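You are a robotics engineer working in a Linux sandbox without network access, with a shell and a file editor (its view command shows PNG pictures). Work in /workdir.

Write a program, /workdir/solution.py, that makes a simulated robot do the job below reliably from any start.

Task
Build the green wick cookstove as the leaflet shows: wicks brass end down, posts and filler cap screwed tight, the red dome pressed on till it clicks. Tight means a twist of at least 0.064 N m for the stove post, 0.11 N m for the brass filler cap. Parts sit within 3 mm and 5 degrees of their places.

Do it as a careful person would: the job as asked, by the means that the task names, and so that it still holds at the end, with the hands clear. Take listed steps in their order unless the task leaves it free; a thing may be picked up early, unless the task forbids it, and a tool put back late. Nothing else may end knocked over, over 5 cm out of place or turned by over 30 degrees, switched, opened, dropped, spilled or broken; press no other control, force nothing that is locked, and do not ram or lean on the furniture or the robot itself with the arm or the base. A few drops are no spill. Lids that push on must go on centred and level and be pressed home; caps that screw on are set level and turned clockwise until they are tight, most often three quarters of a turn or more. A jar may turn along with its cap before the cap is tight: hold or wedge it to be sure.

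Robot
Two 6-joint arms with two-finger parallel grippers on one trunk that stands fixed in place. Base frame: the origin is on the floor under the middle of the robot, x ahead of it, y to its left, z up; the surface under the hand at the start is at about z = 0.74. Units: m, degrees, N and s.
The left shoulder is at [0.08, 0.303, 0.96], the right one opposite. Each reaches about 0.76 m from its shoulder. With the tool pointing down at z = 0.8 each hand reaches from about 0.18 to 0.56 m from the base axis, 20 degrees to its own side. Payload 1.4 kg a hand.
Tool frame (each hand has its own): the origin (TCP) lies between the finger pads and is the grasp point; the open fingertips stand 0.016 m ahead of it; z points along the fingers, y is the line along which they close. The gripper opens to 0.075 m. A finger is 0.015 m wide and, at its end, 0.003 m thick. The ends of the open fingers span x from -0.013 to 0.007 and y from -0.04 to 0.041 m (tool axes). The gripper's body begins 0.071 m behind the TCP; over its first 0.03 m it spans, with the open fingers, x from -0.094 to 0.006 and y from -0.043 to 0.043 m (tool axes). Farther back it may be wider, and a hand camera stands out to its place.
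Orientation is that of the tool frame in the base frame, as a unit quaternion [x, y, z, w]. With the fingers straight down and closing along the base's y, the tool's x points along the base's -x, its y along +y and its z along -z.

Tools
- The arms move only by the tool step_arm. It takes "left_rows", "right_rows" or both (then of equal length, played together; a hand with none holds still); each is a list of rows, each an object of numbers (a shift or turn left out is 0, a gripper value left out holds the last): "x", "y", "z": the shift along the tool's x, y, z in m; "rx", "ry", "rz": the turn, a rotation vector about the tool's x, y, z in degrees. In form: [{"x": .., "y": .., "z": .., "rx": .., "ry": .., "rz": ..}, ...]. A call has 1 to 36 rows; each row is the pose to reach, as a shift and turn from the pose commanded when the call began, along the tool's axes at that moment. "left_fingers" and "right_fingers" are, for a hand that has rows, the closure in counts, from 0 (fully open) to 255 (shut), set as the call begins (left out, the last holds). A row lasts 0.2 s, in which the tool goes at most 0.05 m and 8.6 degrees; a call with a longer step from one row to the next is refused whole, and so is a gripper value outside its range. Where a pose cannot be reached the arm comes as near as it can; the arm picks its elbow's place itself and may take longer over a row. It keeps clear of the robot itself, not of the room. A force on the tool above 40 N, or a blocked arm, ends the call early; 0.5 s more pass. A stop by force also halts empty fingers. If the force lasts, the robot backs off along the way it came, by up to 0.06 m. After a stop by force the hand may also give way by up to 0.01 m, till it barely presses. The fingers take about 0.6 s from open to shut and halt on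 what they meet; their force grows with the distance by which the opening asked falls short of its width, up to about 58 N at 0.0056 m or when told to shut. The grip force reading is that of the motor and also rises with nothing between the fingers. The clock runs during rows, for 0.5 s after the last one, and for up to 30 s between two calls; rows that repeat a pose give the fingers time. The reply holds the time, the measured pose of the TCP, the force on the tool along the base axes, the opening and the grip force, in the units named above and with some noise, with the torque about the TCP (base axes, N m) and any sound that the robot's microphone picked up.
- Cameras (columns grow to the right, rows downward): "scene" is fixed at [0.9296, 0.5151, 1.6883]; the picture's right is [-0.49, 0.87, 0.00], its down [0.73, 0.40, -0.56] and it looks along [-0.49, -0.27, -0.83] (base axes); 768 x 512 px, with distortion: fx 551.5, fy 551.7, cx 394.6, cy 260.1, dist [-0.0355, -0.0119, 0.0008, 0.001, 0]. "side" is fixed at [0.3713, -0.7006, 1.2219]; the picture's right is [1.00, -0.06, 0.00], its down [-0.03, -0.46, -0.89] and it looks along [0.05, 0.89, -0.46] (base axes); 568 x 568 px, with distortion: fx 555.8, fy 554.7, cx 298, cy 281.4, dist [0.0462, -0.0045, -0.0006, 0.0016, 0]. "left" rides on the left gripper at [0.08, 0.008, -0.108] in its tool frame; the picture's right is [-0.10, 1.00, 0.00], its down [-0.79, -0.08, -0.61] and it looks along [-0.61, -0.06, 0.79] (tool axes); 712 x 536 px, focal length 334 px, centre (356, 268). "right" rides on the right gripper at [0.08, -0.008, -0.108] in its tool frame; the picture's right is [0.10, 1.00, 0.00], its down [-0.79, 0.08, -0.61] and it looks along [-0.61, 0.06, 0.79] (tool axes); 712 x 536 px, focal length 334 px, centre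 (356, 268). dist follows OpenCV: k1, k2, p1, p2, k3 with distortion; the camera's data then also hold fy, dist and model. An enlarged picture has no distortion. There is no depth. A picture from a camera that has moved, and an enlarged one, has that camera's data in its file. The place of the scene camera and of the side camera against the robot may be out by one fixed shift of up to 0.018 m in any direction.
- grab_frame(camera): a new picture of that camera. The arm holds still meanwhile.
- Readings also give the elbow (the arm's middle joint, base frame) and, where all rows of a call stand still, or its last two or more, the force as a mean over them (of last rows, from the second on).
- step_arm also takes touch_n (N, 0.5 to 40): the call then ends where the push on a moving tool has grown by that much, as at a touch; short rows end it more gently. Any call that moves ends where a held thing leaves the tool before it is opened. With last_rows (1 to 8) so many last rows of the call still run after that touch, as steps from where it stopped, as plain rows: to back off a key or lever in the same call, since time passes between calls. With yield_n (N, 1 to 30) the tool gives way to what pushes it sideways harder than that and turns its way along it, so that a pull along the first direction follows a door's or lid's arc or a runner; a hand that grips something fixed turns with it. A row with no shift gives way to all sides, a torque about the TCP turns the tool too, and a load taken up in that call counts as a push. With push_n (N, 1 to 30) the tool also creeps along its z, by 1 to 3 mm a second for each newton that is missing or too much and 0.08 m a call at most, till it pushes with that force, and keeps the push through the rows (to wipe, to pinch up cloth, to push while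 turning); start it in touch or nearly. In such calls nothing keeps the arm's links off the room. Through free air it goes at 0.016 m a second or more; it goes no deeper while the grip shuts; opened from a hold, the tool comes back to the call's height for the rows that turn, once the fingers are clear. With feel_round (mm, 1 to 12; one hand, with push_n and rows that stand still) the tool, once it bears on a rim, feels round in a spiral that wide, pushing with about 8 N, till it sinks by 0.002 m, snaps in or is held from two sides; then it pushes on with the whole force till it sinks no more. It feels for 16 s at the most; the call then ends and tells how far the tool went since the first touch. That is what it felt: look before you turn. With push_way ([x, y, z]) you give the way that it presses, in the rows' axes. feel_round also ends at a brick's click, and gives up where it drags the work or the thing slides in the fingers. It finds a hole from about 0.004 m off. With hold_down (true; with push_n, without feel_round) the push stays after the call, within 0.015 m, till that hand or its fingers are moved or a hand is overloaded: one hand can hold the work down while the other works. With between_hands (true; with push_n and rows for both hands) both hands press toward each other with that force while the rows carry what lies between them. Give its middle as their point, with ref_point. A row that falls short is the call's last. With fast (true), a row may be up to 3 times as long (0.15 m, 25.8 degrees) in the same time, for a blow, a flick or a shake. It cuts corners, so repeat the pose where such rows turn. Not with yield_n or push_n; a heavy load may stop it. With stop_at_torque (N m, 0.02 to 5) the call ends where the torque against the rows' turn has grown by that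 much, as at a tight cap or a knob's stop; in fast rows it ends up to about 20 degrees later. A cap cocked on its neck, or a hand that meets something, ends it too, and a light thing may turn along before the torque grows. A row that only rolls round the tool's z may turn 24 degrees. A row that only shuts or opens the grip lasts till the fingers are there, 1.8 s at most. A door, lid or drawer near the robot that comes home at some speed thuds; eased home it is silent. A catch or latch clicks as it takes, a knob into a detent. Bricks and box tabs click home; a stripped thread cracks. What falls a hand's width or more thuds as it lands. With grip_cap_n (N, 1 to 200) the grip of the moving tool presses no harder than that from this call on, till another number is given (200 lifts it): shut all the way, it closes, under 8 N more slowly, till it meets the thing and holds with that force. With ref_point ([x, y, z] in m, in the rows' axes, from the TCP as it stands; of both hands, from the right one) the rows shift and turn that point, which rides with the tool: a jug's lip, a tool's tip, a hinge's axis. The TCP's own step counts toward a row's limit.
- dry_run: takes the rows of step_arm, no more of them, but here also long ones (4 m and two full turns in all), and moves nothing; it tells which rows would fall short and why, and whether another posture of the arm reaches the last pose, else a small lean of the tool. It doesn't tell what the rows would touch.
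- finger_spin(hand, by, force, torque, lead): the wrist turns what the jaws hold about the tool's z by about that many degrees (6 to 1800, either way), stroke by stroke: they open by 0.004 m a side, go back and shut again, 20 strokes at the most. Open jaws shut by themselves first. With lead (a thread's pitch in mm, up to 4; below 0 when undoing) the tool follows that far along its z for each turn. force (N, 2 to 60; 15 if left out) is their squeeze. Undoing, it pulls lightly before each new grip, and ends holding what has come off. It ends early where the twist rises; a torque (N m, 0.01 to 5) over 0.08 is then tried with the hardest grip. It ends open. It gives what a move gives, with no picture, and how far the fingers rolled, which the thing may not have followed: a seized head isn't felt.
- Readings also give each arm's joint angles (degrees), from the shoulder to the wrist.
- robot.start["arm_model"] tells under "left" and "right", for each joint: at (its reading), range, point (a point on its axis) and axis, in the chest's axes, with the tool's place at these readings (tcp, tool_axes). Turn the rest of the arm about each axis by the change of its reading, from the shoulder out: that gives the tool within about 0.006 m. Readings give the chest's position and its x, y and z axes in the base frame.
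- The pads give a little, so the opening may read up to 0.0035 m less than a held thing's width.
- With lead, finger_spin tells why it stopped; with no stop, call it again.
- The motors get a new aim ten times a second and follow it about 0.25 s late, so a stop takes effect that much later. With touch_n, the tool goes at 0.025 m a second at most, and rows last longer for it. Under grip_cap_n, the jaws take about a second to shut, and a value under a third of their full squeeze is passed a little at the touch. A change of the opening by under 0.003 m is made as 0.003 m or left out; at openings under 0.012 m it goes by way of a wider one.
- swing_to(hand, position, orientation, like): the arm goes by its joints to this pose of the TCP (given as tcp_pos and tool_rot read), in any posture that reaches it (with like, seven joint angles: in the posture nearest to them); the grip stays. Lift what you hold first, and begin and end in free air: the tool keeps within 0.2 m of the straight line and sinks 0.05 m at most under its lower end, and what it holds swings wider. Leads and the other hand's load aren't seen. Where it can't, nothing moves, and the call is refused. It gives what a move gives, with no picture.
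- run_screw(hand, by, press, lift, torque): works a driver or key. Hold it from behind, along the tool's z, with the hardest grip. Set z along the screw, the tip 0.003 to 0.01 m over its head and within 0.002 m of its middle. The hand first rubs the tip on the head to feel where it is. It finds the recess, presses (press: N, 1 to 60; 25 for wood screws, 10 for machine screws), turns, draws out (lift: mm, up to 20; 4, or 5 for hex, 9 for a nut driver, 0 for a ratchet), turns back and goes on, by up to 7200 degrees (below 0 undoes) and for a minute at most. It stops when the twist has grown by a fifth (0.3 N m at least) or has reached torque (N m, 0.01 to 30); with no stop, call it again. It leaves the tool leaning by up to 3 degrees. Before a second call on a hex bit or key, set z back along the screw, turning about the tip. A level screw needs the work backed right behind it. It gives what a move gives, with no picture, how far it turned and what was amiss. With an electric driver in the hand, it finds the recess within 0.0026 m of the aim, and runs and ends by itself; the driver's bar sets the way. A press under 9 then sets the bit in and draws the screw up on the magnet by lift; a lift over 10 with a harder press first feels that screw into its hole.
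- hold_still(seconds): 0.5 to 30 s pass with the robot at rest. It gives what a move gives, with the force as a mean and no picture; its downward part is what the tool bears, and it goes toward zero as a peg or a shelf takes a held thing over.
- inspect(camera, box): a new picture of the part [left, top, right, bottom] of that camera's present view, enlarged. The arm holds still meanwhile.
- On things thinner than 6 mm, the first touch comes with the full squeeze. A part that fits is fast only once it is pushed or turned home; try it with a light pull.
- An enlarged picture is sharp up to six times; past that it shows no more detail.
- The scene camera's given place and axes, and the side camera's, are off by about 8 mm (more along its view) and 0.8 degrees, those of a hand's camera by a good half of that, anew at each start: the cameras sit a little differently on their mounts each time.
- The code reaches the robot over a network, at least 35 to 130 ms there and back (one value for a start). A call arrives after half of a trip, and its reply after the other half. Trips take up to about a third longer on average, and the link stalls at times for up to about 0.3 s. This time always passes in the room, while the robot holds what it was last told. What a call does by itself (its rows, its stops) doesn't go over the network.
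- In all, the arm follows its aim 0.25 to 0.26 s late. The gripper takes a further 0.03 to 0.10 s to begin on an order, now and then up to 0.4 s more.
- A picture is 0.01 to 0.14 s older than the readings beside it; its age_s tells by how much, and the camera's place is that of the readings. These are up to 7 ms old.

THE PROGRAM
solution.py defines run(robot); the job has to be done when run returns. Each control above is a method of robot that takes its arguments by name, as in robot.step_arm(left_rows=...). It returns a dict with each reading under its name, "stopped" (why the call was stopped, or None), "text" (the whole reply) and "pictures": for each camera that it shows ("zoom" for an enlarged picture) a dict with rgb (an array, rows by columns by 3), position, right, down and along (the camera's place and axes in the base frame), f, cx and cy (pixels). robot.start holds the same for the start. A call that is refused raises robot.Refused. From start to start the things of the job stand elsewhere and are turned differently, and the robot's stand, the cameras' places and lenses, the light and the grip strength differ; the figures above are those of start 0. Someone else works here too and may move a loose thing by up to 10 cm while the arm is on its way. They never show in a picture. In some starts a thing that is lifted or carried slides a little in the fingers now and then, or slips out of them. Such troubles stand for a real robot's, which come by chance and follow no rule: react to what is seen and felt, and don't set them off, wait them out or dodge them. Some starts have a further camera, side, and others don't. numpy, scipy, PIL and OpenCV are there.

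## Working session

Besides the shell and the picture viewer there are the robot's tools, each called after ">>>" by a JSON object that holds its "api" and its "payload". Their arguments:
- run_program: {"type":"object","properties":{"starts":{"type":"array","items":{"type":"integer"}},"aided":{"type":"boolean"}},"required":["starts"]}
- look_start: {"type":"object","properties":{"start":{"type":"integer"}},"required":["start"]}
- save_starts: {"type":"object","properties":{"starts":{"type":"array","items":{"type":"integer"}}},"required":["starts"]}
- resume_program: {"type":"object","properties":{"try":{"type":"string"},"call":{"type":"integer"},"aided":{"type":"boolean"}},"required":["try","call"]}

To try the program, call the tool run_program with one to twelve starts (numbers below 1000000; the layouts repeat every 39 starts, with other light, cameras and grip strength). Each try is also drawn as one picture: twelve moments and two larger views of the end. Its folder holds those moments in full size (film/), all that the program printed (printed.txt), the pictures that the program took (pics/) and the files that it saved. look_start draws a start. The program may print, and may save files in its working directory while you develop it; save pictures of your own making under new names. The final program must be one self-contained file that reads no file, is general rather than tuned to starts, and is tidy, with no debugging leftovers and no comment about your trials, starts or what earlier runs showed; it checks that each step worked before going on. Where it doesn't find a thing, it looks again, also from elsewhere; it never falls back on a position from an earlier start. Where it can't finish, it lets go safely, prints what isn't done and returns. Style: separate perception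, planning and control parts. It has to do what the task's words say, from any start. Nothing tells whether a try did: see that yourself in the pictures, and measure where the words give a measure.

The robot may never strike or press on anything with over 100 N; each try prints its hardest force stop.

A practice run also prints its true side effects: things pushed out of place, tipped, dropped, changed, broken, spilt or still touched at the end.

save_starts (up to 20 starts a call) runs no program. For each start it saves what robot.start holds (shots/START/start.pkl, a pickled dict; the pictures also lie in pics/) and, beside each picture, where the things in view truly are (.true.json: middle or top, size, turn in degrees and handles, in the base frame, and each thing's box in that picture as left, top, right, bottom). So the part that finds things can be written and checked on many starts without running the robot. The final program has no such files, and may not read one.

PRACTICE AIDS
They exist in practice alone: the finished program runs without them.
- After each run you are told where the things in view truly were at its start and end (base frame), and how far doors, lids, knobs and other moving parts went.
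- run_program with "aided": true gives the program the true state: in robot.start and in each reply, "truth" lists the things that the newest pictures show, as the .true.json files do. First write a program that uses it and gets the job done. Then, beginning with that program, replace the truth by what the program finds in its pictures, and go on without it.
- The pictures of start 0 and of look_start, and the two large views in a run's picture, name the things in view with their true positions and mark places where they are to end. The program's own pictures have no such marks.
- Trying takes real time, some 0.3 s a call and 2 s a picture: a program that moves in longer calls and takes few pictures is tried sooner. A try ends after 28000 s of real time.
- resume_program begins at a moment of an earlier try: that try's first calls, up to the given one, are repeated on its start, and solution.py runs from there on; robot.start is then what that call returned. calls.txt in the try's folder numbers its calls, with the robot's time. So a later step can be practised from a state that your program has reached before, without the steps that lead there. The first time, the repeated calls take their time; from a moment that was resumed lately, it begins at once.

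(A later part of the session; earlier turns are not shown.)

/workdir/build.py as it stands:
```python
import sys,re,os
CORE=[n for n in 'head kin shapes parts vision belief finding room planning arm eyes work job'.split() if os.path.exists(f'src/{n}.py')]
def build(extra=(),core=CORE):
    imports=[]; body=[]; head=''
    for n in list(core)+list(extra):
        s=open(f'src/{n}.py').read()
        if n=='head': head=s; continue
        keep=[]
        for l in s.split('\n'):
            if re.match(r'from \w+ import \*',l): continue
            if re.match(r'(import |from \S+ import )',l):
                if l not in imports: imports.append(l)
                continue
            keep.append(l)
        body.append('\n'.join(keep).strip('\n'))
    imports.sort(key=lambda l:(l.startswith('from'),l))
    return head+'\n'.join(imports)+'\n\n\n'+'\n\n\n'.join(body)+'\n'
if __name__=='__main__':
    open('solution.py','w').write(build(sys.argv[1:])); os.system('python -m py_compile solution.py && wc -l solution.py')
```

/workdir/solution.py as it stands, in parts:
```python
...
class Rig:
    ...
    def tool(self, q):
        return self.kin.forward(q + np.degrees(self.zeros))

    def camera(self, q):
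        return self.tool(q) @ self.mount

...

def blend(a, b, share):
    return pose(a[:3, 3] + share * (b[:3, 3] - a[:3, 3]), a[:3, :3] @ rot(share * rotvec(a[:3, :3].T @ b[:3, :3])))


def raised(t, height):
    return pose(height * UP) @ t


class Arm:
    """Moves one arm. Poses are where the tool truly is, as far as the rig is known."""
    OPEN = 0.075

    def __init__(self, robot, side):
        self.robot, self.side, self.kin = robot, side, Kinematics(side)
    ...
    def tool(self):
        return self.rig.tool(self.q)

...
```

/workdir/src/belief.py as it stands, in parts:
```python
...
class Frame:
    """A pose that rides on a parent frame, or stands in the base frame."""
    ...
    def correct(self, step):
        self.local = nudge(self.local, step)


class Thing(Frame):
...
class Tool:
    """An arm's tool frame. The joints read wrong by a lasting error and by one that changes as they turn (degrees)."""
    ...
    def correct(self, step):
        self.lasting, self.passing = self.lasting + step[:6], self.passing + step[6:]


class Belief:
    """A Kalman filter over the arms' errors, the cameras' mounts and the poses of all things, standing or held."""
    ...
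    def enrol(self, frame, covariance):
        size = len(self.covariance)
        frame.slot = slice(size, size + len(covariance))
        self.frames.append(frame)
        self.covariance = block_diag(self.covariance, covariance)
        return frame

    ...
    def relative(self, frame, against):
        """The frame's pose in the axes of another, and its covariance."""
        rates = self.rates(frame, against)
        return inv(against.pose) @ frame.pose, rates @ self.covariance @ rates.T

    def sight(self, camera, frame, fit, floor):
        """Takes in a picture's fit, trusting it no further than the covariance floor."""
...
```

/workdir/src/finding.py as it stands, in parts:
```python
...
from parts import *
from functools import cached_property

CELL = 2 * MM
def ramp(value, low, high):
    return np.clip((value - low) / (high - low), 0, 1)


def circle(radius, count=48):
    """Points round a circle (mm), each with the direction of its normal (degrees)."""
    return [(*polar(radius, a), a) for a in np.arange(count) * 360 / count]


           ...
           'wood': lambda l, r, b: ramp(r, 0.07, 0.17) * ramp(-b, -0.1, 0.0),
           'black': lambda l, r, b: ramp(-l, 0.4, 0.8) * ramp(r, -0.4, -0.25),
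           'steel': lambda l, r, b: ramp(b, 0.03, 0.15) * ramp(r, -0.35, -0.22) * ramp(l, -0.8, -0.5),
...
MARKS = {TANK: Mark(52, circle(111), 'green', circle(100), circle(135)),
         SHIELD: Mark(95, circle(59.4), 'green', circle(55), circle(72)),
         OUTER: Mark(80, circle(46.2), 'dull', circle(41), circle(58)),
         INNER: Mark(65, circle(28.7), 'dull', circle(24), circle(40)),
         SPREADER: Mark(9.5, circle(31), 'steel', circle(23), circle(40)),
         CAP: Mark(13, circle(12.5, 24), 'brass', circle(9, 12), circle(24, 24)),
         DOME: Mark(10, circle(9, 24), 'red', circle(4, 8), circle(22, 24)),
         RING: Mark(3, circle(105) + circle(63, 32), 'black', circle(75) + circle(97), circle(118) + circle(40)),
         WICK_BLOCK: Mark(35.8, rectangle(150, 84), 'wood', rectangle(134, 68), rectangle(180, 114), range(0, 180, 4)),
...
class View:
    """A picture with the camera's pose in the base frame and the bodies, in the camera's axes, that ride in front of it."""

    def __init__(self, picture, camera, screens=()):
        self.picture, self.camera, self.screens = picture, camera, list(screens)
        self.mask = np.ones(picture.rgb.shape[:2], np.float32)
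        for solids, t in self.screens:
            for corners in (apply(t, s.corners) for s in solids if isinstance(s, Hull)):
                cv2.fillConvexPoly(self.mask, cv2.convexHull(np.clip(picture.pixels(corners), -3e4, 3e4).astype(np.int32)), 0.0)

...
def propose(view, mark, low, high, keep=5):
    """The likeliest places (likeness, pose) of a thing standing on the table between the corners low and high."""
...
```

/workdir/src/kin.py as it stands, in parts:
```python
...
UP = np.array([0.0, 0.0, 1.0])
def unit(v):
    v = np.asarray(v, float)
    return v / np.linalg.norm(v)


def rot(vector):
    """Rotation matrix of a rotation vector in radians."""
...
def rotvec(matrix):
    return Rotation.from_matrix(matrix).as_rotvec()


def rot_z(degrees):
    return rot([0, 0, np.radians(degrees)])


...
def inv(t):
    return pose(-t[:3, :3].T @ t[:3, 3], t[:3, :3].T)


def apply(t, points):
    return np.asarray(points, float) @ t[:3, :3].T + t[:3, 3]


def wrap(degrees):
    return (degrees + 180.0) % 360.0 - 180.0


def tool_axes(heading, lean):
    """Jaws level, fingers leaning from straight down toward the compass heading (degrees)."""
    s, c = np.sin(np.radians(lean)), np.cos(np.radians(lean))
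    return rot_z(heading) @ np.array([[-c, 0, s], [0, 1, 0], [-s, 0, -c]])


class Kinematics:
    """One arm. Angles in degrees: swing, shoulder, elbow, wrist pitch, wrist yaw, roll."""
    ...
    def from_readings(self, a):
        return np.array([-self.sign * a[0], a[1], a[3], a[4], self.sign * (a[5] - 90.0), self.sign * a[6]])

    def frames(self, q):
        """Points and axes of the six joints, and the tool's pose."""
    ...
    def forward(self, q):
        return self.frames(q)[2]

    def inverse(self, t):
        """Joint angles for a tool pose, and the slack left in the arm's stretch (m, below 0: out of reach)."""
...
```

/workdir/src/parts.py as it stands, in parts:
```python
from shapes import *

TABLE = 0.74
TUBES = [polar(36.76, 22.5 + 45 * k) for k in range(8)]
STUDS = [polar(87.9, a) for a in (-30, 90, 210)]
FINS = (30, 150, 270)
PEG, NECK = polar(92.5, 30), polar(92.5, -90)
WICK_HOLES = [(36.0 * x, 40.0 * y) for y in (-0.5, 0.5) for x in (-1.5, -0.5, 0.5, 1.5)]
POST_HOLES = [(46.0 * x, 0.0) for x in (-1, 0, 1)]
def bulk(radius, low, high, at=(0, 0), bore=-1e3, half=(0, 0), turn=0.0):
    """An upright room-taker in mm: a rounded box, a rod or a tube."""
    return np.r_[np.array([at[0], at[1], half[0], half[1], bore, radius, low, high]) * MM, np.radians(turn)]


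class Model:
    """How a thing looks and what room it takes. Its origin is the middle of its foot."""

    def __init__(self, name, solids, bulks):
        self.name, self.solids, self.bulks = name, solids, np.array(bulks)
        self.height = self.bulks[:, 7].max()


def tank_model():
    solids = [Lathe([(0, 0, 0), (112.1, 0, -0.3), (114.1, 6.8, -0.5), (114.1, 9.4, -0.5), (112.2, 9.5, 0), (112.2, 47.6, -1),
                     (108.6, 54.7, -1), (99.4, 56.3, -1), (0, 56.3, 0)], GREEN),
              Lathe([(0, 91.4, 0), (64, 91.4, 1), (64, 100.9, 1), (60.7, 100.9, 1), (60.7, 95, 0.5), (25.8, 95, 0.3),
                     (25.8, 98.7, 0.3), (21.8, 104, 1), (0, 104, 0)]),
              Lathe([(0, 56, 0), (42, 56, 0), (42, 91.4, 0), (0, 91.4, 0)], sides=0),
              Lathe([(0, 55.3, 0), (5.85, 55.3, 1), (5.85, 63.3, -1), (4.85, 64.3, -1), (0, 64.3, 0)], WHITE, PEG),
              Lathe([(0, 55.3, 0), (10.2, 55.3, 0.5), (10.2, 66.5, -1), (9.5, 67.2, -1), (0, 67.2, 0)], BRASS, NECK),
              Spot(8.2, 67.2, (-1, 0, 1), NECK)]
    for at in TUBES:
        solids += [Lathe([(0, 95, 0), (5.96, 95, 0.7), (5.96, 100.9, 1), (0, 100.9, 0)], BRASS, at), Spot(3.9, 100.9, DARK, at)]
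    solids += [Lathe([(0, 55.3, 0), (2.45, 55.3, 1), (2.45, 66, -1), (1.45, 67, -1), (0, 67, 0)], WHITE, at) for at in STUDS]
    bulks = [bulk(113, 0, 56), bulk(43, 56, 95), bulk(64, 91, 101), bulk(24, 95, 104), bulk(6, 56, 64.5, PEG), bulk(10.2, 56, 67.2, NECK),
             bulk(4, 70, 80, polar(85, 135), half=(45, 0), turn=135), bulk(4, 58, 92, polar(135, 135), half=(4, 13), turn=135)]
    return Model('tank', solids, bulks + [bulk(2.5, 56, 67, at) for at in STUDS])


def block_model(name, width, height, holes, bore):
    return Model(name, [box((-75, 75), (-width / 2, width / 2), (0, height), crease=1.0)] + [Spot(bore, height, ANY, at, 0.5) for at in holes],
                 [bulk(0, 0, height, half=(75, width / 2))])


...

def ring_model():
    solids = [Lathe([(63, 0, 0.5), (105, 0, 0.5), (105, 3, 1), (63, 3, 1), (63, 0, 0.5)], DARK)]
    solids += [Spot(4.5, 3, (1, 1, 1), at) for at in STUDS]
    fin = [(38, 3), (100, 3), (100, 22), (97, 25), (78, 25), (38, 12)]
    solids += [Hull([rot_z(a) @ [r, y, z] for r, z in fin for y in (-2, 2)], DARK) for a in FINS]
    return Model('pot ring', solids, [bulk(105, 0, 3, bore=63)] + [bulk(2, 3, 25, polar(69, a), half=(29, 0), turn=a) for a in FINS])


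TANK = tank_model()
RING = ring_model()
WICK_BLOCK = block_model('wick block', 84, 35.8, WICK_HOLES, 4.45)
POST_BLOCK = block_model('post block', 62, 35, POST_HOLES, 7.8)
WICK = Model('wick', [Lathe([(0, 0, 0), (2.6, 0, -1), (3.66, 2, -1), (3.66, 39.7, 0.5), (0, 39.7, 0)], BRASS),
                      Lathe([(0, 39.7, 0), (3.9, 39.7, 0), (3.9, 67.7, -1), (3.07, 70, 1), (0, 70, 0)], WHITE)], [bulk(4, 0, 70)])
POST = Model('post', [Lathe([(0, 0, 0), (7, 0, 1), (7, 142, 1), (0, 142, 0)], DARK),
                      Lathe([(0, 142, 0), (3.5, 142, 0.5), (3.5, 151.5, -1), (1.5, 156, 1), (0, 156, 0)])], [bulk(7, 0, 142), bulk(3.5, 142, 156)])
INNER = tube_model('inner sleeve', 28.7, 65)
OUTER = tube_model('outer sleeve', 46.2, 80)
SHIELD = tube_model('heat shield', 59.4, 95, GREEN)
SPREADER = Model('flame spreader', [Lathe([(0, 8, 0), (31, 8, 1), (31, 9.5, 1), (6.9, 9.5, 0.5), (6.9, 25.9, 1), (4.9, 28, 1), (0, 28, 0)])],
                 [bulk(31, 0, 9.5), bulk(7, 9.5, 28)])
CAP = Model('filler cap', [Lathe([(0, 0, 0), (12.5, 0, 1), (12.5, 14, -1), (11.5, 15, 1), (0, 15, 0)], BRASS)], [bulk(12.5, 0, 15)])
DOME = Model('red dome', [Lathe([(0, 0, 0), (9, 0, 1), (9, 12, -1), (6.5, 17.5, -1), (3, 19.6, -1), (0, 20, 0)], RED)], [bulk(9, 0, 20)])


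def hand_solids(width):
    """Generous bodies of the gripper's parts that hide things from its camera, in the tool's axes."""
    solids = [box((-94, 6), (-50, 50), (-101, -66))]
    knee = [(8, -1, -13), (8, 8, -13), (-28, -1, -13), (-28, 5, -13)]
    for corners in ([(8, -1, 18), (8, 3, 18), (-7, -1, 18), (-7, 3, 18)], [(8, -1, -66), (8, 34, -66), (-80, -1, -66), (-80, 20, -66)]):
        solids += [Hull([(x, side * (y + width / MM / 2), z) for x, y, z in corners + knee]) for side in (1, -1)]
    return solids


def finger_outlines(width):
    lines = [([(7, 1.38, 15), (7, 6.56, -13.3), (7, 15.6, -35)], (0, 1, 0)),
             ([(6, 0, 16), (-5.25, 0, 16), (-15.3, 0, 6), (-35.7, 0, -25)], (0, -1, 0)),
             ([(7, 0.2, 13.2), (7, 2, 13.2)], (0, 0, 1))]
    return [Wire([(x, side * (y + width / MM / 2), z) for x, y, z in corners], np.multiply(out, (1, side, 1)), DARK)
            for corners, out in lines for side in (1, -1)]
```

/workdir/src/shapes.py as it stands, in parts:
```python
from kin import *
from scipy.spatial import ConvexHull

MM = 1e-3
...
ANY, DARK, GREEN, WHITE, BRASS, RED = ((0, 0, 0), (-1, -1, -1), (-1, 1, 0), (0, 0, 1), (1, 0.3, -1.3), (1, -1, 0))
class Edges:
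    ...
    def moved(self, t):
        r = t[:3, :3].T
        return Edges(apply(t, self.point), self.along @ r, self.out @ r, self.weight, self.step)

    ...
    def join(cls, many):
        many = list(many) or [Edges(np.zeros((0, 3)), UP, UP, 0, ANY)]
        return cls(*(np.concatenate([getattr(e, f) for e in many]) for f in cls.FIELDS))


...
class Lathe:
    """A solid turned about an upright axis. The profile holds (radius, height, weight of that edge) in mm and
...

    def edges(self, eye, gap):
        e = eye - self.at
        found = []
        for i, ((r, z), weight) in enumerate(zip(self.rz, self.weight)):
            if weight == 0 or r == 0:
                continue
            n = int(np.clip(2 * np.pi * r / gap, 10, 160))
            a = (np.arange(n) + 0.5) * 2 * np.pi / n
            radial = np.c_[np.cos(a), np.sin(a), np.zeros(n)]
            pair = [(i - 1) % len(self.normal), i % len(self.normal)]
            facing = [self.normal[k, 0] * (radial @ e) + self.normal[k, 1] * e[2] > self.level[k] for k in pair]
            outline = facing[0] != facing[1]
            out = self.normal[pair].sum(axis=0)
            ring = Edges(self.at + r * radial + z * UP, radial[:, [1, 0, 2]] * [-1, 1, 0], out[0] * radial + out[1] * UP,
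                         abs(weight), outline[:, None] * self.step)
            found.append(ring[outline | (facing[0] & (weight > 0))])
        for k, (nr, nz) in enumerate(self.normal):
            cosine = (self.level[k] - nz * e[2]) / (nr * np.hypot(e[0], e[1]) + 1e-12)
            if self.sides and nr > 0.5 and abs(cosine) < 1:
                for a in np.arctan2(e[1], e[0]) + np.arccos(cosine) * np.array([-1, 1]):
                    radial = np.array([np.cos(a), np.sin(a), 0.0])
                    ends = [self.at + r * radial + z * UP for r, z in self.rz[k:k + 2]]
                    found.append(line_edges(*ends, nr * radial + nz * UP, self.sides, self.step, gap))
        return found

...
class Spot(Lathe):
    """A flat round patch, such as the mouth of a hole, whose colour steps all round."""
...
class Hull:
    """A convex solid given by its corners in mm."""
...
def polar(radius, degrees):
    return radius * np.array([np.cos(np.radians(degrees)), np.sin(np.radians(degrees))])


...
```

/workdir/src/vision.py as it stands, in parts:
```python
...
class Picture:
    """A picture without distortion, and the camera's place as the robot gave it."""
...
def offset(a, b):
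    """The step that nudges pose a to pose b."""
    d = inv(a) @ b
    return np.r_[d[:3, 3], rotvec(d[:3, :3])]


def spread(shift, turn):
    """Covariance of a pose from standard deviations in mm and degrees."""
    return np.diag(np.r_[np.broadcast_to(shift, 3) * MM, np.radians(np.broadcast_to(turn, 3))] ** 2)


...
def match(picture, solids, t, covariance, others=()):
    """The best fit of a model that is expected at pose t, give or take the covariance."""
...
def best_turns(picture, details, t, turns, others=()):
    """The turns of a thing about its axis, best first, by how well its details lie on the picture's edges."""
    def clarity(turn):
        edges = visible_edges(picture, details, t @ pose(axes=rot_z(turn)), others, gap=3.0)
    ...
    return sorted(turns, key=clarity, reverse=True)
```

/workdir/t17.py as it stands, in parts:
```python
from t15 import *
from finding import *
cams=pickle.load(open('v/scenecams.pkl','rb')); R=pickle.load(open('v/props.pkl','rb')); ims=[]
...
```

```bash
cd /workdir
python - <<'E'
s=open('/workdir/src/parts.py').read()
s=s.replace('''    def __init__(self, name, solids, bulks):
        self.name, self.solids, self.bulks = name, solids, np.array(bulks)
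        self.height = self.bulks[:, 7].max()
''','''    def __init__(self, name, body, bulks, details=()):
        self.name, self.body, self.details, self.bulks = name, body, list(details), np.array(bulks)
        self.solids = self.body + self.details
        self.height = self.bulks[:, 7].max()
        self.radius = np.max(np.hypot(*self.bulks[:, :2].T) + np.hypot(*self.bulks[:, 2:4].T) + self.bulks[:, 5])
        self.middle = UP * self.height / 2
''')
a=s.index('def tank_model'); b=s.index('def block_model')
s=s[:a]+'''def tank_model():
    body = [Lathe([(0, 0, 0), (112.1, 0, -0.3), (114.1, 6.8, -0.5), (114.1, 9.4, -0.5), (112.2, 9.5, 0), (112.2, 47.6, -1),
                   (108.6, 54.7, -1), (99.4, 56.3, -1), (0, 56.3, 0)], GREEN),
            Lathe([(0, 91.4, 0), (64, 91.4, 1), (64, 100.9, 1), (60.7, 100.9, 1), (60.7, 95, 0.5), (25.8, 95, 0.3),
                   (25.8, 98.7, 0.3), (21.8, 104, 1), (0, 104, 0)]),
            Lathe([(0, 56, 0), (42, 56, 0), (42, 91.4, 0), (0, 91.4, 0)], sides=0)]
    details = [Lathe([(0, 55.3, 0), (5.85, 55.3, 1), (5.85, 63.3, -1), (4.85, 64.3, -1), (0, 64.3, 0)], WHITE, PEG),
               Lathe([(0, 55.3, 0), (10.2, 55.3, 0.5), (10.2, 66.5, -1), (9.5, 67.2, -1), (0, 67.2, 0)], BRASS, NECK),
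               Spot(8.2, 67.2, (-1, 0, 1), NECK),
               Hull([rot_z(135) @ [r, *(polar(13.4, a) + (0, 74.6))] for r in (121, 130.8) for a in range(0, 360, 30)], DARK, 0.7)]
    for at in TUBES:
        details += [Lathe([(0, 95, 0), (5.96, 95, 0.7), (5.96, 100.9, 1), (0, 100.9, 0)], BRASS, at), Spot(3.9, 100.9, DARK, at)]
    details += [Lathe([(0, 55.3, 0), (2.45, 55.3, 1), (2.45, 66, -1), (1.45, 67, -1), (0, 67, 0)], WHITE, at) for at in STUDS]
    bulks = [bulk(113, 0, 56), bulk(43, 56, 95), bulk(64, 91, 101), bulk(24, 95, 104), bulk(6, 56, 64.5, PEG), bulk(10.2, 56, 67.2, NECK),
             bulk(3, 71, 78, polar(85, 135), half=(40, 0), turn=135), bulk(5, 61, 88, polar(126, 135), half=(0, 9), turn=135)]
    return Model('tank', body, bulks + [bulk(2.5, 56, 67, at) for at in STUDS], details)


'''+s[b:]
a=s.index('def ring_model'); b=s.index('TANK = tank')
s=s[:a]+'''def ring_model():
    body = [Lathe([(66, 0, 0.5), (105, 0, 0.5), (105, 3, 1), (66, 3, 1), (66, 0, 0.5)], DARK)]
    fin = [(40, 3), (102, 3), (102, 22), (99, 25), (80, 25), (40, 12)]
    details = [Spot(4.2, 3, (1, 1, 1), at) for at in STUDS] + [Hull([rot_z(a) @ [r, y, z] for r, z in fin for y in (-2, 2)], DARK) for a in FINS]
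    return Model('pot ring', body, [bulk(105, 0, 3, bore=66)] + [bulk(2, 3, 25, polar(71, a), half=(29, 0), turn=a) for a in FINS], details)


'''+s[b:]
s=s.replace('''def hand_solids(width):
    """Generous bodies of the gripper's parts that hide things from its camera, in the tool's axes."""
    solids = [box((-94, 6), (-50, 50), (-101, -66))]''','''STOCK = {WICK_BLOCK: (WICK, WICK_HOLES), POST_BLOCK: (POST, POST_HOLES)}
HOLE_FLOOR = 8.0


@lru_cache(maxsize=None)
def hand_solids(width):
    """Generous bodies of the gripper's parts, in the tool's axes, for an opening in whole mm."""
    solids = [box((-94, 6), (-50, 50), (-101, -66))]''').replace("[Hull([(x, side * (y + width / MM / 2), z)","[Hull([(x, side * (y + width / 2), z)").replace('from shapes import *','from shapes import *\nfrom functools import cached_property, lru_cache')
open('/workdir/src/parts.py','w').write(s)
s=open('/workdir/src/finding.py').read()
s=s.replace('from functools import cached_property\n','').replace('circle(63, 32)','circle(66, 32)')
s=s.replace("""'black': lambda l, r, b: ramp(-l, 0.4, 0.8) * ramp(r, -0.4, -0.25),""","""'black': lambda l, r, b: ramp(b - l, 0.3, 0.8) * ramp(r, -0.4, -0.25),""")
open('/workdir/src/finding.py','w').write(s)
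s=open('/workdir/src/shapes.py').read()
s=s.replace('''    def edges(self, eye, gap):
        e = eye - self.at
''','''    def shifted(self, shift):
        other = copy(self)
        other.at = self.at + np.asarray(shift) * MM
        return other

    def edges(self, eye, gap):
        e = eye - self.at
''',1).replace('from scipy.spatial import ConvexHull','from scipy.spatial import ConvexHull\nfrom copy import copy')
open('/workdir/src/shapes.py','w').write(s)
s=open('/workdir/src/kin.py').read()
s=s.replace('''def wrap(degrees):''','''def blend(a, b, share):
    return pose(a[:3, 3] + share * (b[:3, 3] - a[:3, 3]), a[:3, :3] @ rot(share * rotvec(a[:3, :3].T @ b[:3, :3])))


def raised(t, height):
    return pose(height * UP) @ t


def bearing(vector):
    return np.degrees(np.arctan2(vector[1], vector[0]))


def wrap(degrees):''')
open('/workdir/src/kin.py','w').write(s)
E
cat > src/room.py <<'E'
from finding import *

CAMERA = np.array([0.08, 0.0, -0.108])
CAMERA_PITCH = 37.6


def balls_along(corners, radius, gap):
    """Balls (x, y, z, radius) along a chain of corners, all in mm."""
    corners = np.array(corners, float)
    points = [np.linspace(a, b, int(np.linalg.norm(b - a) / gap) + 2) for a, b in zip(corners, corners[1:])]
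    return np.c_[np.concatenate(points), np.full(sum(map(len, points)), radius)] * MM


@lru_cache(maxsize=None)
def finger_balls(width):
    """Balls that outline the fingers, in the tool's axes, for an opening in whole mm."""
    chains = [([(7, 0, -13), (7, 0, 16), (-5, 0, 16), (-15, 0, 6), (-28, 0, -13)], 3), ([(7, 6.5, -13), (7, 2, 16), (-5, 2, 16), (-28, 4, -13)], 3),
              ([(7, 0, -13), (7, 0, -66)], 7), ([(7, 6.5, -13), (7, 16, -35), (7, 34, -66)], 7),
              ([(-28, 2, -13), (-36, 2, -25), (-80, 5, -66)], 7), ([(-10, 6, -13), (-20, 13, -35), (-45, 28, -66)], 7)]
    one = np.concatenate([balls_along(corners, 0, gap) for corners, gap in chains]) + [0, width * MM / 2, 0, 0]
    return np.r_[one, one * [1, -1, 1, 1]]


def body_balls():
    """Balls that outline the gripper's rail, motor and camera, in the tool's axes."""
    chains = [balls_along([(-2, -62, z), (-2, 62, z), (-86, 45, z), (-86, -45, z), (-2, -62, z)], 9, 12) for z in (-74, -93)]
    chains += [balls_along([(-44, 0, -95), (-44, 0, -170)], 34, 20), balls_along([(-10, 0, -128), (80, 0, -128)], 12, 14)]
    return np.concatenate(chains + [balls_along([(90, -8, -121), (90, 8, -121)], 24, 20)])


BODY_BALLS = body_balls()


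def carry_balls(t, balls):
    return np.c_[apply(t, balls[:, :3]), balls[:, 3]]


@lru_cache(maxsize=None)
def skin(model):
    """Balls that outline a thing, in its own axes."""
    rings = []
    for x, y, half_x, half_y, _, radius, low, high, turn in model.bulks:
        around = np.array([polar(1, a) for a in np.arange(0, 360, 360 / max(4, int(radius / 0.0016)))])
        outline = (around * radius + np.sign(around.round(6)) * (half_x, half_y)) @ rot([0, 0, turn])[:2, :2].T + (x, y)
        rings += [np.c_[outline, np.full(len(outline), z), np.zeros(len(outline))] for z in np.linspace(low, high, int((high - low) / 0.02) + 2)]
    return np.concatenate(rings)


def arm_balls(kin, t, width):
    """Balls that outline the hand, the wrist and the forearm when the tool is at t."""
    elbow, pitch, yaw = kin.frames(kin.inverse(t)[0])[0][2:5]
    links = np.r_[np.linspace(elbow, pitch, 7), np.linspace(pitch, yaw, 3)]
    return np.r_[carry_balls(t, np.r_[finger_balls(int(np.ceil(width / MM))), BODY_BALLS]), np.c_[links, np.full(len(links), 0.045)]]


def bulks_at(model, t):
    """The room that a thing takes when it stands upright at pose t."""
    bulks = model.bulks.copy()
    bulks[:, :2] = apply(t, np.c_[bulks[:, :2], np.zeros(len(bulks))])[:, :2]
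    bulks[:, 6:8] += t[2, 3]
    bulks[:, 8] += np.radians(bearing(t[:3, 0]))
    return bulks


class Room:
    """The table and whatever stands on it."""
    FAR = 0.05

    def __init__(self, many):
        self.bulks = np.concatenate([np.zeros((0, 9))] + list(many))
        self.extent = np.hypot(self.bulks[:, 2], self.bulks[:, 3]) + self.bulks[:, 5]

    def plus(self, *many):
        return Room([self.bulks, *many])

    def clearance(self, balls, table=True):
        low, high = (balls[:, :3] - balls[:, 3:]).min(axis=0) - self.FAR, (balls[:, :3] + balls[:, 3:]).max(axis=0) + self.FAR
        near = np.all((self.bulks[:, :2] + self.extent[:, None] > low[:2]) & (self.bulks[:, :2] - self.extent[:, None] < high[:2]), axis=1)
        least = min(self.FAR, low[2] + self.FAR - TABLE) if table else self.FAR
        bulks = self.bulks[near & (self.bulks[:, 7] > low[2])]
        balls = balls[balls[:, 2] - balls[:, 3] < bulks[:, 7].max(initial=0) + self.FAR]
        if len(balls) == 0:
            return least
        x, y, half_x, half_y, bore, radius, floor, top, turn = bulks.T[:, :, None]
        dx, dy, c, s = balls[:, 0] - x, balls[:, 1] - y, np.cos(turn), np.sin(turn)
        out = np.hypot(np.maximum(np.abs(c * dx + s * dy) - half_x, 0), np.maximum(np.abs(c * dy - s * dx) - half_y, 0))
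        side, over = np.maximum(out - radius, bore - out), np.maximum(floor - balls[:, 2], balls[:, 2] - top)
        distance = np.hypot(np.maximum(side, 0), np.maximum(over, 0)) + np.minimum(np.maximum(side, over), 0)
        return min(least, (distance - balls[:, 3]).min())


class Mover:
    """An arm as the planner sees it: its opening and the balls of what it carries, in the tool's axes."""

    def __init__(self, kin, error, width, load=None):
        self.kin, self.error, self.width, self.load = kin, error, width, load

    def stretch(self, t):
        """How much more the arm could stretch at this pose (m); below 0 where it cannot take the pose."""
        q, slack = self.kin.inverse(t)
        q = q - self.error
        inside = np.all(q > self.kin.LOW + 3) and np.all(q < self.kin.HIGH - 3) and abs(q[0]) < 100 and q[2] < 145
        clear_of_trunk = np.linalg.norm((apply(t, CAMERA) - self.kin.base)[:2]) > 0.13 and apply(t, CAMERA)[0] > 0.15
        return slack if inside and clear_of_trunk else -1.0

    def clearance(self, room, t):
        least = room.clearance(arm_balls(self.kin, t, self.width))
        return least if self.load is None else min(least, room.clearance(carry_balls(t, self.load)))

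    def passes(self, room, poses, gap, slack=0.001):
        return all(self.stretch(t) > slack for t in poses) and all(self.clearance(room, t) > gap for t in poses)

    def sweep(self, a, b):
        """Poses from a to b that swing round the shoulder."""
        spoke_a, spoke_b = a[:3, 3] - self.kin.base, b[:3, 3] - self.kin.base
        about = lambda degrees: pose(self.kin.base) @ pose(axes=rot_z(degrees)) @ pose(-self.kin.base)
        swing = wrap(bearing(spoke_b) - bearing(spoke_a))
        back = about(-swing) @ b
        count = int(max(np.linalg.norm(spoke_b - spoke_a) / 0.02, np.degrees(np.linalg.norm(offset(a, back)[3:])) / 5)) + 1
        return [about(swing * share) @ blend(a, back, share) for share in np.arange(1, count + 1) / count]

    def drawn_in(self, t, height, pull):
        """The pose lifted to that height and drawn toward the shoulder, at least by pull and as far as reach demands."""
        inward = unit((self.kin.base - t[:3, 3]) * [1, 1, 0])
        poses = [pose(inward * d) @ raised(t, max(0.0, height - t[2, 3])) for d in pull + np.arange(0, 0.2, 0.01)]
        return next((p for p in poses if self.kin.inverse(p)[1] > 0.008), poses[0])

    def route(self, room, start, goal, gap=0.015):
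        """Poses that lead from start to goal clear of everything, or None."""
        ends = [(t[:3, 3], self.clearance(room, t)) for t in (start, goal)]
        needed = lambda t: min(gap, *(least - 0.001 + 0.15 * np.linalg.norm(t[:3, 3] - at) for at, least in ends))
        lowest = min(start[2, 3], goal[2, 3])
        for pull in (0.0, 0.06, 0.14):
            for height in lowest + np.arange(0, 0.32, 0.03):
                stops = [start, self.drawn_in(start, height, pull), self.drawn_in(goal, height, pull), goal]
                poses = [t for a, b in zip(stops, stops[1:]) if not np.allclose(a, b) for t in self.sweep(a, b)] or [goal]
                if all(self.stretch(t) > min(0.0, self.stretch(start) - 1e-3) for t in poses) and all(self.clearance(room, t) >= needed(t) for t in poses):
                    return poses
        return None

    def vantages(self, room, point, distance, lean=25, veer=0):
        """Tool poses whose camera shows the point in front of the fingers, those nearest to the wish first."""
        toward = bearing(point - self.kin.base)
        wishes = itertools.product(distance * np.array([1, 1.2, 1.45, 1.8, 2.3]), range(-5, 66, 10), range(-90, 91, 15), (20, 12, 28))
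        cost = lambda w: abs(np.log(w[0] / distance)) * 3 + abs(w[1] - lean) / 25 + abs(w[2] - veer) / 35 + abs(w[3] - 20) / 12
        for far, leaning, veering, early in sorted(wishes, key=cost):
            axes = tool_axes(toward + veering, leaning)
            ray = tool_axes(toward + veering, leaning + CAMERA_PITCH - early)[:, 2]
            t = pose(point - far * ray - axes @ CAMERA, axes)
            if self.passes(room, [t], 0.025, 0.006):
                yield t
E
sed -i 's/^from finding import \*/from finding import *\nimport itertools/' src/room.py
cat > src/arm.py <<'E'
from room import *


class Arm:
    """Moves one arm. Poses are where the tool truly is, as far as that is known, unless they are called commands."""
    OPEN = 0.075

    def __init__(self, robot, side, belief):
        self.robot, self.side, self.belief, self.kin = robot, side, belief, Kinematics(side)
        model = robot.start['arm_model'][side]
        self.command = pose(np.add(model['tcp'], self.kin.base * UP), Rotation.from_matrix(np.transpose(model['tool_axes'])).as_matrix())
        self.mount = inv(self.command) @ Picture(robot.start['pictures'][side]).given
        self.tool = belief.enrol(Tool(self.kin, self.kin.inverse(self.command)[0]), np.diag(np.r_[Tool.LASTING, Tool.PASSING] ** 2))
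        self.camera = belief.enrol(Frame(self.mount, self.tool), spread(4.5, 0.4))
        self.load = None
        self.take(robot.start)

    def take(self, reply):
        value = lambda name: reply[f'{self.side}_{name}']
        self.reads(pose(value('tcp_pos'), self.kin.forward(self.kin.from_readings(value('joint angles')))[:3, :3]))
        self.width, self.force, self.torque = value('grip_width'), np.array(value('wrist_force')), np.array(value('ft_torque'))
        self.stopped, self.text = reply.get('stopped'), reply.get('text', '')

    def reads(self, t):
        self.read = t
        self.belief.moved(self.tool, self.kin.inverse(t)[0])

    @property
    def pose(self):
        return self.tool.pose

    def mover(self, width=None, load=None):
        return Mover(self.kin, self.tool.lasting, self.width if width is None else width, load)

    def as_read(self, t):
        """The pose that the readings give when the tool truly is at t."""
        return self.kin.forward(self.kin.inverse(t)[0] - self.tool.error)

    def play(self, commands, opening=None, **options):
        """One call that takes the tool through these commands. Tells whether it ran to its end."""
        steps = [offset(self.command, t) * [1, 1, 1, *np.degrees([1, 1, 1])] for t in commands]
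        options[f'{self.side}_rows'] = [dict(zip(('x', 'y', 'z', 'rx', 'ry', 'rz'), map(float, step))) for step in steps]
        if opening is not None:
            options[f'{self.side}_fingers'] = int(round(255 * (1 - min(opening, self.OPEN) / self.OPEN)))
        self.take(self.robot.step_arm(**options))
        diverted = self.stopped or 'out of reach' in self.text or 'push_n' in options
        self.command = self.read if diverted else commands[-1]
        return not self.stopped

    def follow(self, commands, pace=0.04, swing=7.0, rest=0, opening=None, **options):
        """Goes along the commands in rows of at most that many metres and degrees."""
        stops = [self.command] + list(commands)
        steps = [offset(a, b) for a, b in zip(stops, stops[1:])]
        marks = np.cumsum([0] + [max(np.linalg.norm(s[:3]) / pace, np.degrees(np.linalg.norm(s[3:])) / swing, 1e-6) for s in steps])
        count = int(np.ceil(marks[-1]))
        places = np.interp(marks[-1] * np.arange(1, count + 1) / count, marks, np.arange(len(stops)))
        rows = [blend(stops[k], stops[k + 1], place - k) for place in places for k in [min(int(place), len(steps) - 1)]] + stops[-1:] * rest
        return all(self.play(rows[k:k + 36], opening, **options) for k in range(0, len(rows), 36))

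    def go(self, *targets, **options):
        return self.follow([self.as_read(t) for t in targets], **options)

    def grip(self, opening, force=200.0, rest=3):
        self.play([self.command] * rest, opening, grip_cap_n=force)

    def picture(self, box=None):
        """The hand camera's picture, or that part of it enlarged."""
        if box is None:
            picture = Picture(self.robot.grab_frame(camera=self.side)['pictures'][self.side])
        else:
            picture = Picture(self.robot.inspect(camera=self.side, box=[int(v) for v in box])['pictures']['zoom'])
        self.reads(picture.given @ inv(self.mount))
        return picture
E
cat > src/eyes.py <<'E'
from arm import *

ROAM = (np.array([0.15, -0.6]), np.array([0.92, 0.88]))
STANDING = spread([6, 6, 0.5], [0.1, 0.1, 3])
GOOD_FIT = 0.5


def fit_floor(t, model):
    """The error that stays in any fit: a little every way, and more along the line of sight."""
    ray = inv(t)[:3, 3]
    return spread(0.05, 0.04) + block_diag(np.outer(ray, ray) * (0.06 * MM / max(model.radius, model.height / 2)) ** 2, np.zeros((3, 3)))


class Eyes:
    """Takes pictures with the hand cameras, finds things in them and keeps the belief up to date."""

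    def __init__(self, robot, belief, arms):
        self.robot, self.belief, self.arms, self.things = robot, belief, arms, []
        self.lenses = {arm: Picture(robot.start['pictures'][arm.side]) for arm in arms}

    def add(self, model, local, covariance, parent=None):
        thing = self.belief.enrol(Thing(model, local, parent), covariance)
        self.things.append(thing)
        return thing

    def view(self, arm, points=None):
        """A picture from the hand camera, enlarged round those points if they are given."""
        box, lens = None, self.lenses[arm]
        if points is not None:
            pixels = np.clip(lens.pixels(apply(inv(arm.camera.pose), points)), 0, lens.size)
            low, high = pixels.min(axis=0) - 10, pixels.max(axis=0) + 10
            half = lens.size / 2 * max(1 / 5, *((high - low) / lens.size))
            if half[0] < 0.4 * lens.size[0]:
                middle = np.clip((low + high) / 2, half, lens.size - half)
                box = np.r_[middle - half, middle + half]
        picture = arm.picture(box)
        back = inv(arm.camera.pose)
        return View(picture, arm.camera.pose, [(hand_solids(round(a.width / MM)), back @ a.pose) for a in self.arms
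                                               if a is arm or apply(back @ a.pose, (0, 0, -0.05))[2] > 0.12], arm.camera)

    def screens(self, view, model, t, apart=()):
        """The bodies that may hide a thing at pose t, in the camera's axes."""
        back = inv(view.camera)
        spot = lambda m, p: (apply(back @ p, m.middle), np.hypot(m.radius, m.height / 2))
        middle, size = spot(model, t)

        def in_line(other):
            at, reach = spot(other.model, other.pose)
            share = np.clip(at @ middle / (middle @ middle), 0, 1)
            return np.linalg.norm(at - share * middle) < reach + share * size

        return view.screens + [(o.model.solids, back @ o.pose) for o in self.things if o not in apart and in_line(o)]

    def fit(self, view, thing):
        t, covariance = self.belief.relative(thing, view.frame)
        return match(view.picture, thing.model.solids, t, covariance + spread(0.3, 0.1), self.screens(view, thing.model, thing.pose, [thing]))

    def observe(self, view, thing):
        """Measures the thing in a picture just taken. Tells whether it was where it should be."""
        fit = self.fit(view, thing)
        debug('observe', thing, view, fit)
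        if fit.score > GOOD_FIT:
            self.belief.sight(view.frame, thing, fit, fit_floor(fit.pose, thing.model))
        return fit.score > GOOD_FIT

    def observe_fingers(self, view, arm):
        """Measures where the camera sits on the hand from the outline of the wide open fingers."""
        t, covariance = self.belief.relative(arm.tool, arm.camera)
        fit = match(view.picture, finger_outlines(arm.OPEN), t, covariance + spread(0.5, 0.2))
        debug('fingers', None, view, fit)
        if fit.score > 0.7:
            self.belief.sight(arm.camera, arm.tool, fit, spread(0.4, 0.5))
        return fit.score > 0.7

    def appraise(self, view, model, t, covariance, apart=()):
        """The score and the base frame pose of the best fit near t, with the thing's turn worked out."""
        others = self.screens(view, model, t, apart)
        fit = match(view.picture, model.body + stock_solids(model), inv(view.camera) @ t, covariance, others)
        if model.details and fit.score > 0.3:
            turns = best_turns(view.picture, model.details, fit.pose, range(0, 360 if model is TANK else 120, 3), others + [(model.body, fit.pose)])
            fit = max((match(view.picture, model.solids, fit.pose @ pose(axes=rot_z(turn)), spread(2, [0.5, 0.5, 2]), others) for turn in turns[:2]),
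                      key=lambda f: f.score)
        return fit.score * min(1.0, fit.count / 14), view.camera @ fit.pose

    def search(self, views, model, low=ROAM[0], high=ROAM[1], apart=(), covariance=spread([5, 5, 3], [0.5, 0.5, 3])):
        """Where on the table the pictures show such a thing, or None. Places that other things take are passed over."""
        taken = Room(bulks_at(o.model, o.pose) for o in self.things if o not in apart)
        core = skin(model) * [0.7, 0.7, 1, 1]
        offers = sorted(((likeness, t, view) for view in views for likeness, t in propose(view, MARKS[model], low, high)
                         if likeness > 0.15 and taken.clearance(carry_balls(t, core), table=False) > 0), key=lambda offer: -offer[0])
        rated = [(score * likeness ** 0.5, score, t) for likeness, start, view in offers[:5] for score, t in [self.appraise(view, model, start, covariance, apart)]]
        debug('search', model, offers[:5], rated)
        merit, score, t = max(rated, key=lambda r: r[0], default=(0, 0, None))
        return pose([t[0, 3], t[1, 3], TABLE], rot_z(bearing(t[:3, 0]))) if score > GOOD_FIT and merit > 0.3 else None
E
python - <<'E'
s=open('/workdir/src/finding.py').read()
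s=s.replace('''    def __init__(self, picture, camera, screens=()):
        self.picture, self.camera, self.screens = picture, camera, list(screens)''','''    def __init__(self, picture, camera, screens=(), frame=None):
        self.picture, self.camera, self.screens, self.frame = picture, camera, list(screens), frame''')
s=s.replace("for corners in (apply(t, s.corners) for s in solids if isinstance(s, Hull)):","for corners in (apply(t, s.corners) for s in solids):")
open('/workdir/src/finding.py','w').write(s)
s=open('/workdir/src/parts.py').read()
s=s.replace('''HOLE_FLOOR = 8.0
''','''HOLE_FLOOR = 8.0


def stock_solids(model):
    """The parts that stand in a full block."""
    part, holes = STOCK.get(model, (None, ()))
    return [solid.shifted((*at, HOLE_FLOOR)) for at in holes for solid in part.solids]
''').replace("(70, 0)])\n\n\n\n","")
s=s.replace("bulk(9, 0, 20)])\n\n\nSTOCK","bulk(9, 0, 20)])\nSTOCK")
open('/workdir/src/parts.py','w').write(s)
E
cat > src/work.py <<'E'
from eyes import *


class Trouble(Exception):
    """A step cannot be done as things stand."""


class Cell:
    """The robot at its table: moves the arms clear of all that is known, and looks for things."""
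    LOOSE = (SHIELD, RING, WICK_BLOCK, POST_BLOCK, OUTER, INNER, SPREADER, DOME, CAP)

    def __init__(self, robot):
        self.robot, self.belief = robot, Belief()
        self.arms = [Arm(robot, side, self.belief) for side in ('left', 'right')]
        self.eyes = Eyes(robot, self.belief, self.arms)
        self.named, self.surveyed = {}, False

    def partner(self, arm):
        return self.arms[arm is self.arms[0]]

    def room(self, apart=(), arm=None):
        """All that stands on the table but those things, and for an arm the other arm."""
        many = [bulks_at(o.model, o.pose) for o in self.eyes.things if o not in apart and not any(o is a.load for a in self.arms)]
        if not self.surveyed:
            many.append([bulk(0, 0, 1e3 * TABLE + 170, (550, 150), half=(350, 800))])
        if arm is not None:
            other = self.partner(arm)
            balls = arm_balls(other.kin, other.pose, other.width)[::6] / MM
            many.append([bulk(r + 30, z - r - 30, 2e3, (x, y)) for x, y, z, r in balls])
        return Room(many)

    def mover(self, arm, width=None):
        return arm.mover(width, None if arm.load is None else carry_balls(arm.load.local, skin(arm.load.model)))

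    def travel(self, arm, goal, opening=None):
        """Takes the hand to the goal. Tells whether there was a way."""
        poses = self.mover(arm, max(arm.width, opening or 0)).route(self.room(arm=arm), arm.pose, goal)
        debug('travel', arm, goal, poses)
        return poses is not None and arm.go(*poses, opening=opening, rest=1)

    def park(self, arm):
        side = arm.kin.sign
        self.travel(arm, pose([0.27, 0.56 * side, 1.06], tool_axes(45 * side, 30)))

    def face(self, arm, point, distance, **wish):
        """Takes the hand to where its camera shows the point."""
        places = self.mover(arm).vantages(self.room(arm=arm), point, distance, **wish)
        return any(self.travel(arm, t) for t in itertools.islice(places, 6))

    def overview(self, arm, stands):
        """Pictures of the table from high up, each with the joint angles it was taken at."""
        shots = []
        for x, y, heading, lean in stands:
            if self.travel(arm, pose([x, y * arm.kin.sign, 1.08], tool_axes(heading * arm.kin.sign, lean))):
                shots.append((self.eyes.view(arm), arm, arm.tool.q))
        return shots

    def learn_arm(self, arm, tank):
        """Looks at the tank from several sides, which tells the errors of the arm's joints."""
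        seen, fingers = 0, False
        for distance, lean, veer in ((0.26, 20, 0), (0.22, 15, 60), (0.30, 45, 15), (0.22, 15, -60), (0.34, 5, 0), (0.26, 35, -30), (0.26, 35, 30)):
            if seen < 4 and self.face(arm, apply(tank.pose, TANK.middle), distance, lean=lean, veer=veer):
                view = self.eyes.view(arm)
                fingers = fingers or self.eyes.observe_fingers(view, arm)
                if seen == 0 and arm is self.arms[0]:
                    score, t = self.eyes.appraise(view, TANK, tank.pose, spread(20, 2.5), [tank])
                    tank.correct(np.radians([0, 0, 0, 0, 0, wrap(bearing(t[:3, 0]) - bearing(tank.pose[:3, 0]))]))
                seen += self.eyes.observe(view, tank)
        if seen < 3:
            raise Trouble('the tank does not show clearly')

    def survey(self):
        """Finds the tank, learns both arms on it and then finds all the parts."""
        left, right = self.arms
        shots = self.overview(right, [(0.34, 0.26, -10, 10), (0.40, 0.28, -15, 30)])
        self.park(right)
        shots += self.overview(left, [(0.34, 0.42, 10, 10), (0.42, 0.42, 5, 30), (0.38, 0.16, -15, 15)])
        place = self.eyes.search([view for view, _, _ in shots], TANK, covariance=spread(15, 2.5))
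        if place is None:
            raise Trouble('the tank is not to be seen')
        tank = self.named[TANK] = self.eyes.add(TANK, place, spread([25, 25, 0.5], [0.1, 0.1, 5]))
        self.learn_arm(left, tank)
        self.park(left)
        self.learn_arm(right, tank)
        for view, arm, q in shots:
            view.camera = arm.kin.forward(q + arm.tool.lasting) @ arm.camera.local
        for model in self.LOOSE:
            place = self.eyes.search([view for view, _, _ in shots], model)
            if place is not None:
                thing = self.named[model] = self.eyes.add(model, place, STANDING)
                part, holes = STOCK.get(model, (None, ()))
                for at in holes:
                    self.named.setdefault(part, []).append(self.eyes.add(part, pose(np.r_[at, HOLE_FLOOR] * MM), spread([0.4, 0.4, 0.2], [0.6, 0.6, 0.1]), thing))
        self.surveyed = True
E
cat > src/devrec.py <<'E'
import pickle as _pickle, time as _time, traceback as _tb
np.set_printoptions(precision=2, suppress=True, linewidth=220)
U = np.r_[[1e3] * 3, [57.3] * 3]
REC = None


class Recorder:
    """Development only: logs every call."""
    def __init__(self, robot):
        global REC
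        REC = self
        self._r = robot
        self.start = robot.start
        self.Refused = robot.Refused
        self.log = []
        self.n = 0
        self.truth = robot.start.get('truth', [])

    def __getattr__(self, name):
        if name.startswith('_'): raise AttributeError(name)
        f = getattr(self._r, name)
        def call(**kw):
            r = f(**kw)
            self.n += 1
            self.truth = r.get('truth', self.truth)
            self.log.append((name, kw, {k: v for k, v in r.items() if k != 'pictures'},
                             {c: {k: v for k, v in p.items() if k != 'rgb'} for c, p in r.get('pictures', {}).items()}))
            return r
        return call

    def note(self, tag, data):
        self.log.append(('note', tag, data, None))

    def save(self):
        with open('log.pkl', 'wb') as f:
            _pickle.dump(self.log, f)


def extra(A):
    return [l for l in A.text.split('\n') if not l.startswith(('left_', 'right_', 'chest', 'clock', 'left joints', 'right joints'))]


def debug(tag, *a):
    n = '[%d %.0f]' % (REC.n, _time.process_time()) if REC else ''
    if tag == 'observe':
        thing, view, fit = a
        t = inv(view.camera) @ thing.pose
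        print(n, 'obs', thing.model.name, 'f%.0f' % view.picture.f, 'score %.2f n%d' % (fit.score, fit.count), offset(t, fit.pose) * U)
        if REC: REC.note('observe', dict(n=REC.n, name=thing.model.name, expect=t, fit=fit.pose, score=fit.score, camera=view.camera, screens=[s[1] for s in view.screens]))
    elif tag == 'fingers':
        print(n, 'fingers %.2f' % a[2].score, a[2].pose[:3, 3] * 1e3)
    elif tag == 'search':
        print(n, 'search', a[0].name, ' | '.join('%.2f %.2f (%.0f %.0f)' % (o[0], r[1], *r[2][:2, 3] * 1e3) for o, r in zip(a[1], a[2])))
    elif tag == 'travel':
        if a[2] is None: print(n, 'NO ROUTE', a[0].side, a[0].pose[:3, 3], a[1][:3, 3])
    elif tag == 'arm':
        A, t = a[1], a[2] if len(a) > 2 else None
        print(n, a[0], 'w%.1f' % (A.width * 1e3), 'F', A.force, 'T', A.torque, '' if t is None else np.r_[A.pose[:3, 3] - t[:3, 3], rotvec(A.pose[:3, :3] @ t[:3, :3].T)] * U, A.stopped or '', extra(A) or '')
    else:
        print(n, tag, *a)
E
cat > src/exp4.py <<'E'
def run(robot):
    robot = Recorder(robot)
    try:
        cell = Cell(robot)
        cell.survey()
        robot.note('layout', {m.name: t.pose for m, t in cell.named.items() if not isinstance(t, list)})
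        for a in cell.arms: print(a.side, a.tool.lasting, offset(a.mount, a.camera.local) * U)
        for m, t in cell.named.items():
            if not isinstance(t, list): print(m.name, t.pose[:3, 3] * 1e3, round(bearing(t.pose[:3, 0])))
        R = cell.arms[1]
        for m, d in ((RING, .2), (DOME, .15), (CAP, .15), (POST_BLOCK, .25)):
            if m not in cell.named: continue
            th = cell.named[m]
            for lean, veer in ((15, -30), (45, 20)):
                if cell.face(R, apply(th.pose, m.middle), d, lean=lean, veer=veer):
                    v = cell.eyes.view(R, carry_balls(th.pose, skin(m))[:, :3]); cell.eyes.observe(v, th)
    except Exception:
        _tb.print_exc(file=__import__('sys').stdout)
    finally:
        robot.save()
E
python build.py devrec exp4; python - <<'E'
import sys; sys.path.insert(0,'/workdir/src')
from work import *
K=Kinematics('left'); m=Mover(K,np.zeros(6),.075)
for x,y,h,l in [(0.34, 0.26, -10, 10), (0.40, 0.28, -15, 30),(0.34, 0.42, 10, 10), (0.42, 0.42, 5, 30), (0.38, 0.16, -15, 15)]:
    t=pose([x,y,1.08],tool_axes(h,l)); print(K.inverse(t),m.stretch(t))
t=pose([0.27, 0.56, 1.06], tool_axes(45, 30));print(K.inverse(t),m.stretch(t))
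E
```

```text
1317 solution.py
(array([-8.22099845,  7.3915477 , 72.39672332, 90.21645171, -0.30887224,
       -1.75199149]), np.float64(0.06608537705041867)) -1.0
(array([ -1.6115493 ,   0.74818978,  82.94220447,  66.98845307,
        -6.64838016, -11.64734918]), np.float64(0.09120411076179336)) 0.09120411076179336
(array([ 22.60530788,  12.60499551,  66.12972407,  91.50162021,
        -2.17179376, -12.41979119]), np.float64(0.05294850913990534)) -1.0
(array([ 20.22083037,   9.66707587,  73.08900112,  68.12185438,
        -7.54298695, -13.25886331]), np.float64(0.06761976793928975)) 0.06761976793928975
(array([-23.64271035,  18.67037397,  58.36226533,  88.13013767,
         2.22898689,   8.35244322]), np.float64(0.038591416018815494)) -1.0
(array([52.0156996 , -2.31444406, 90.80306793, 61.69748173, -3.50126938,
       -6.08335966]), np.float64(0.112278562739559)) 0.112278562739559
```

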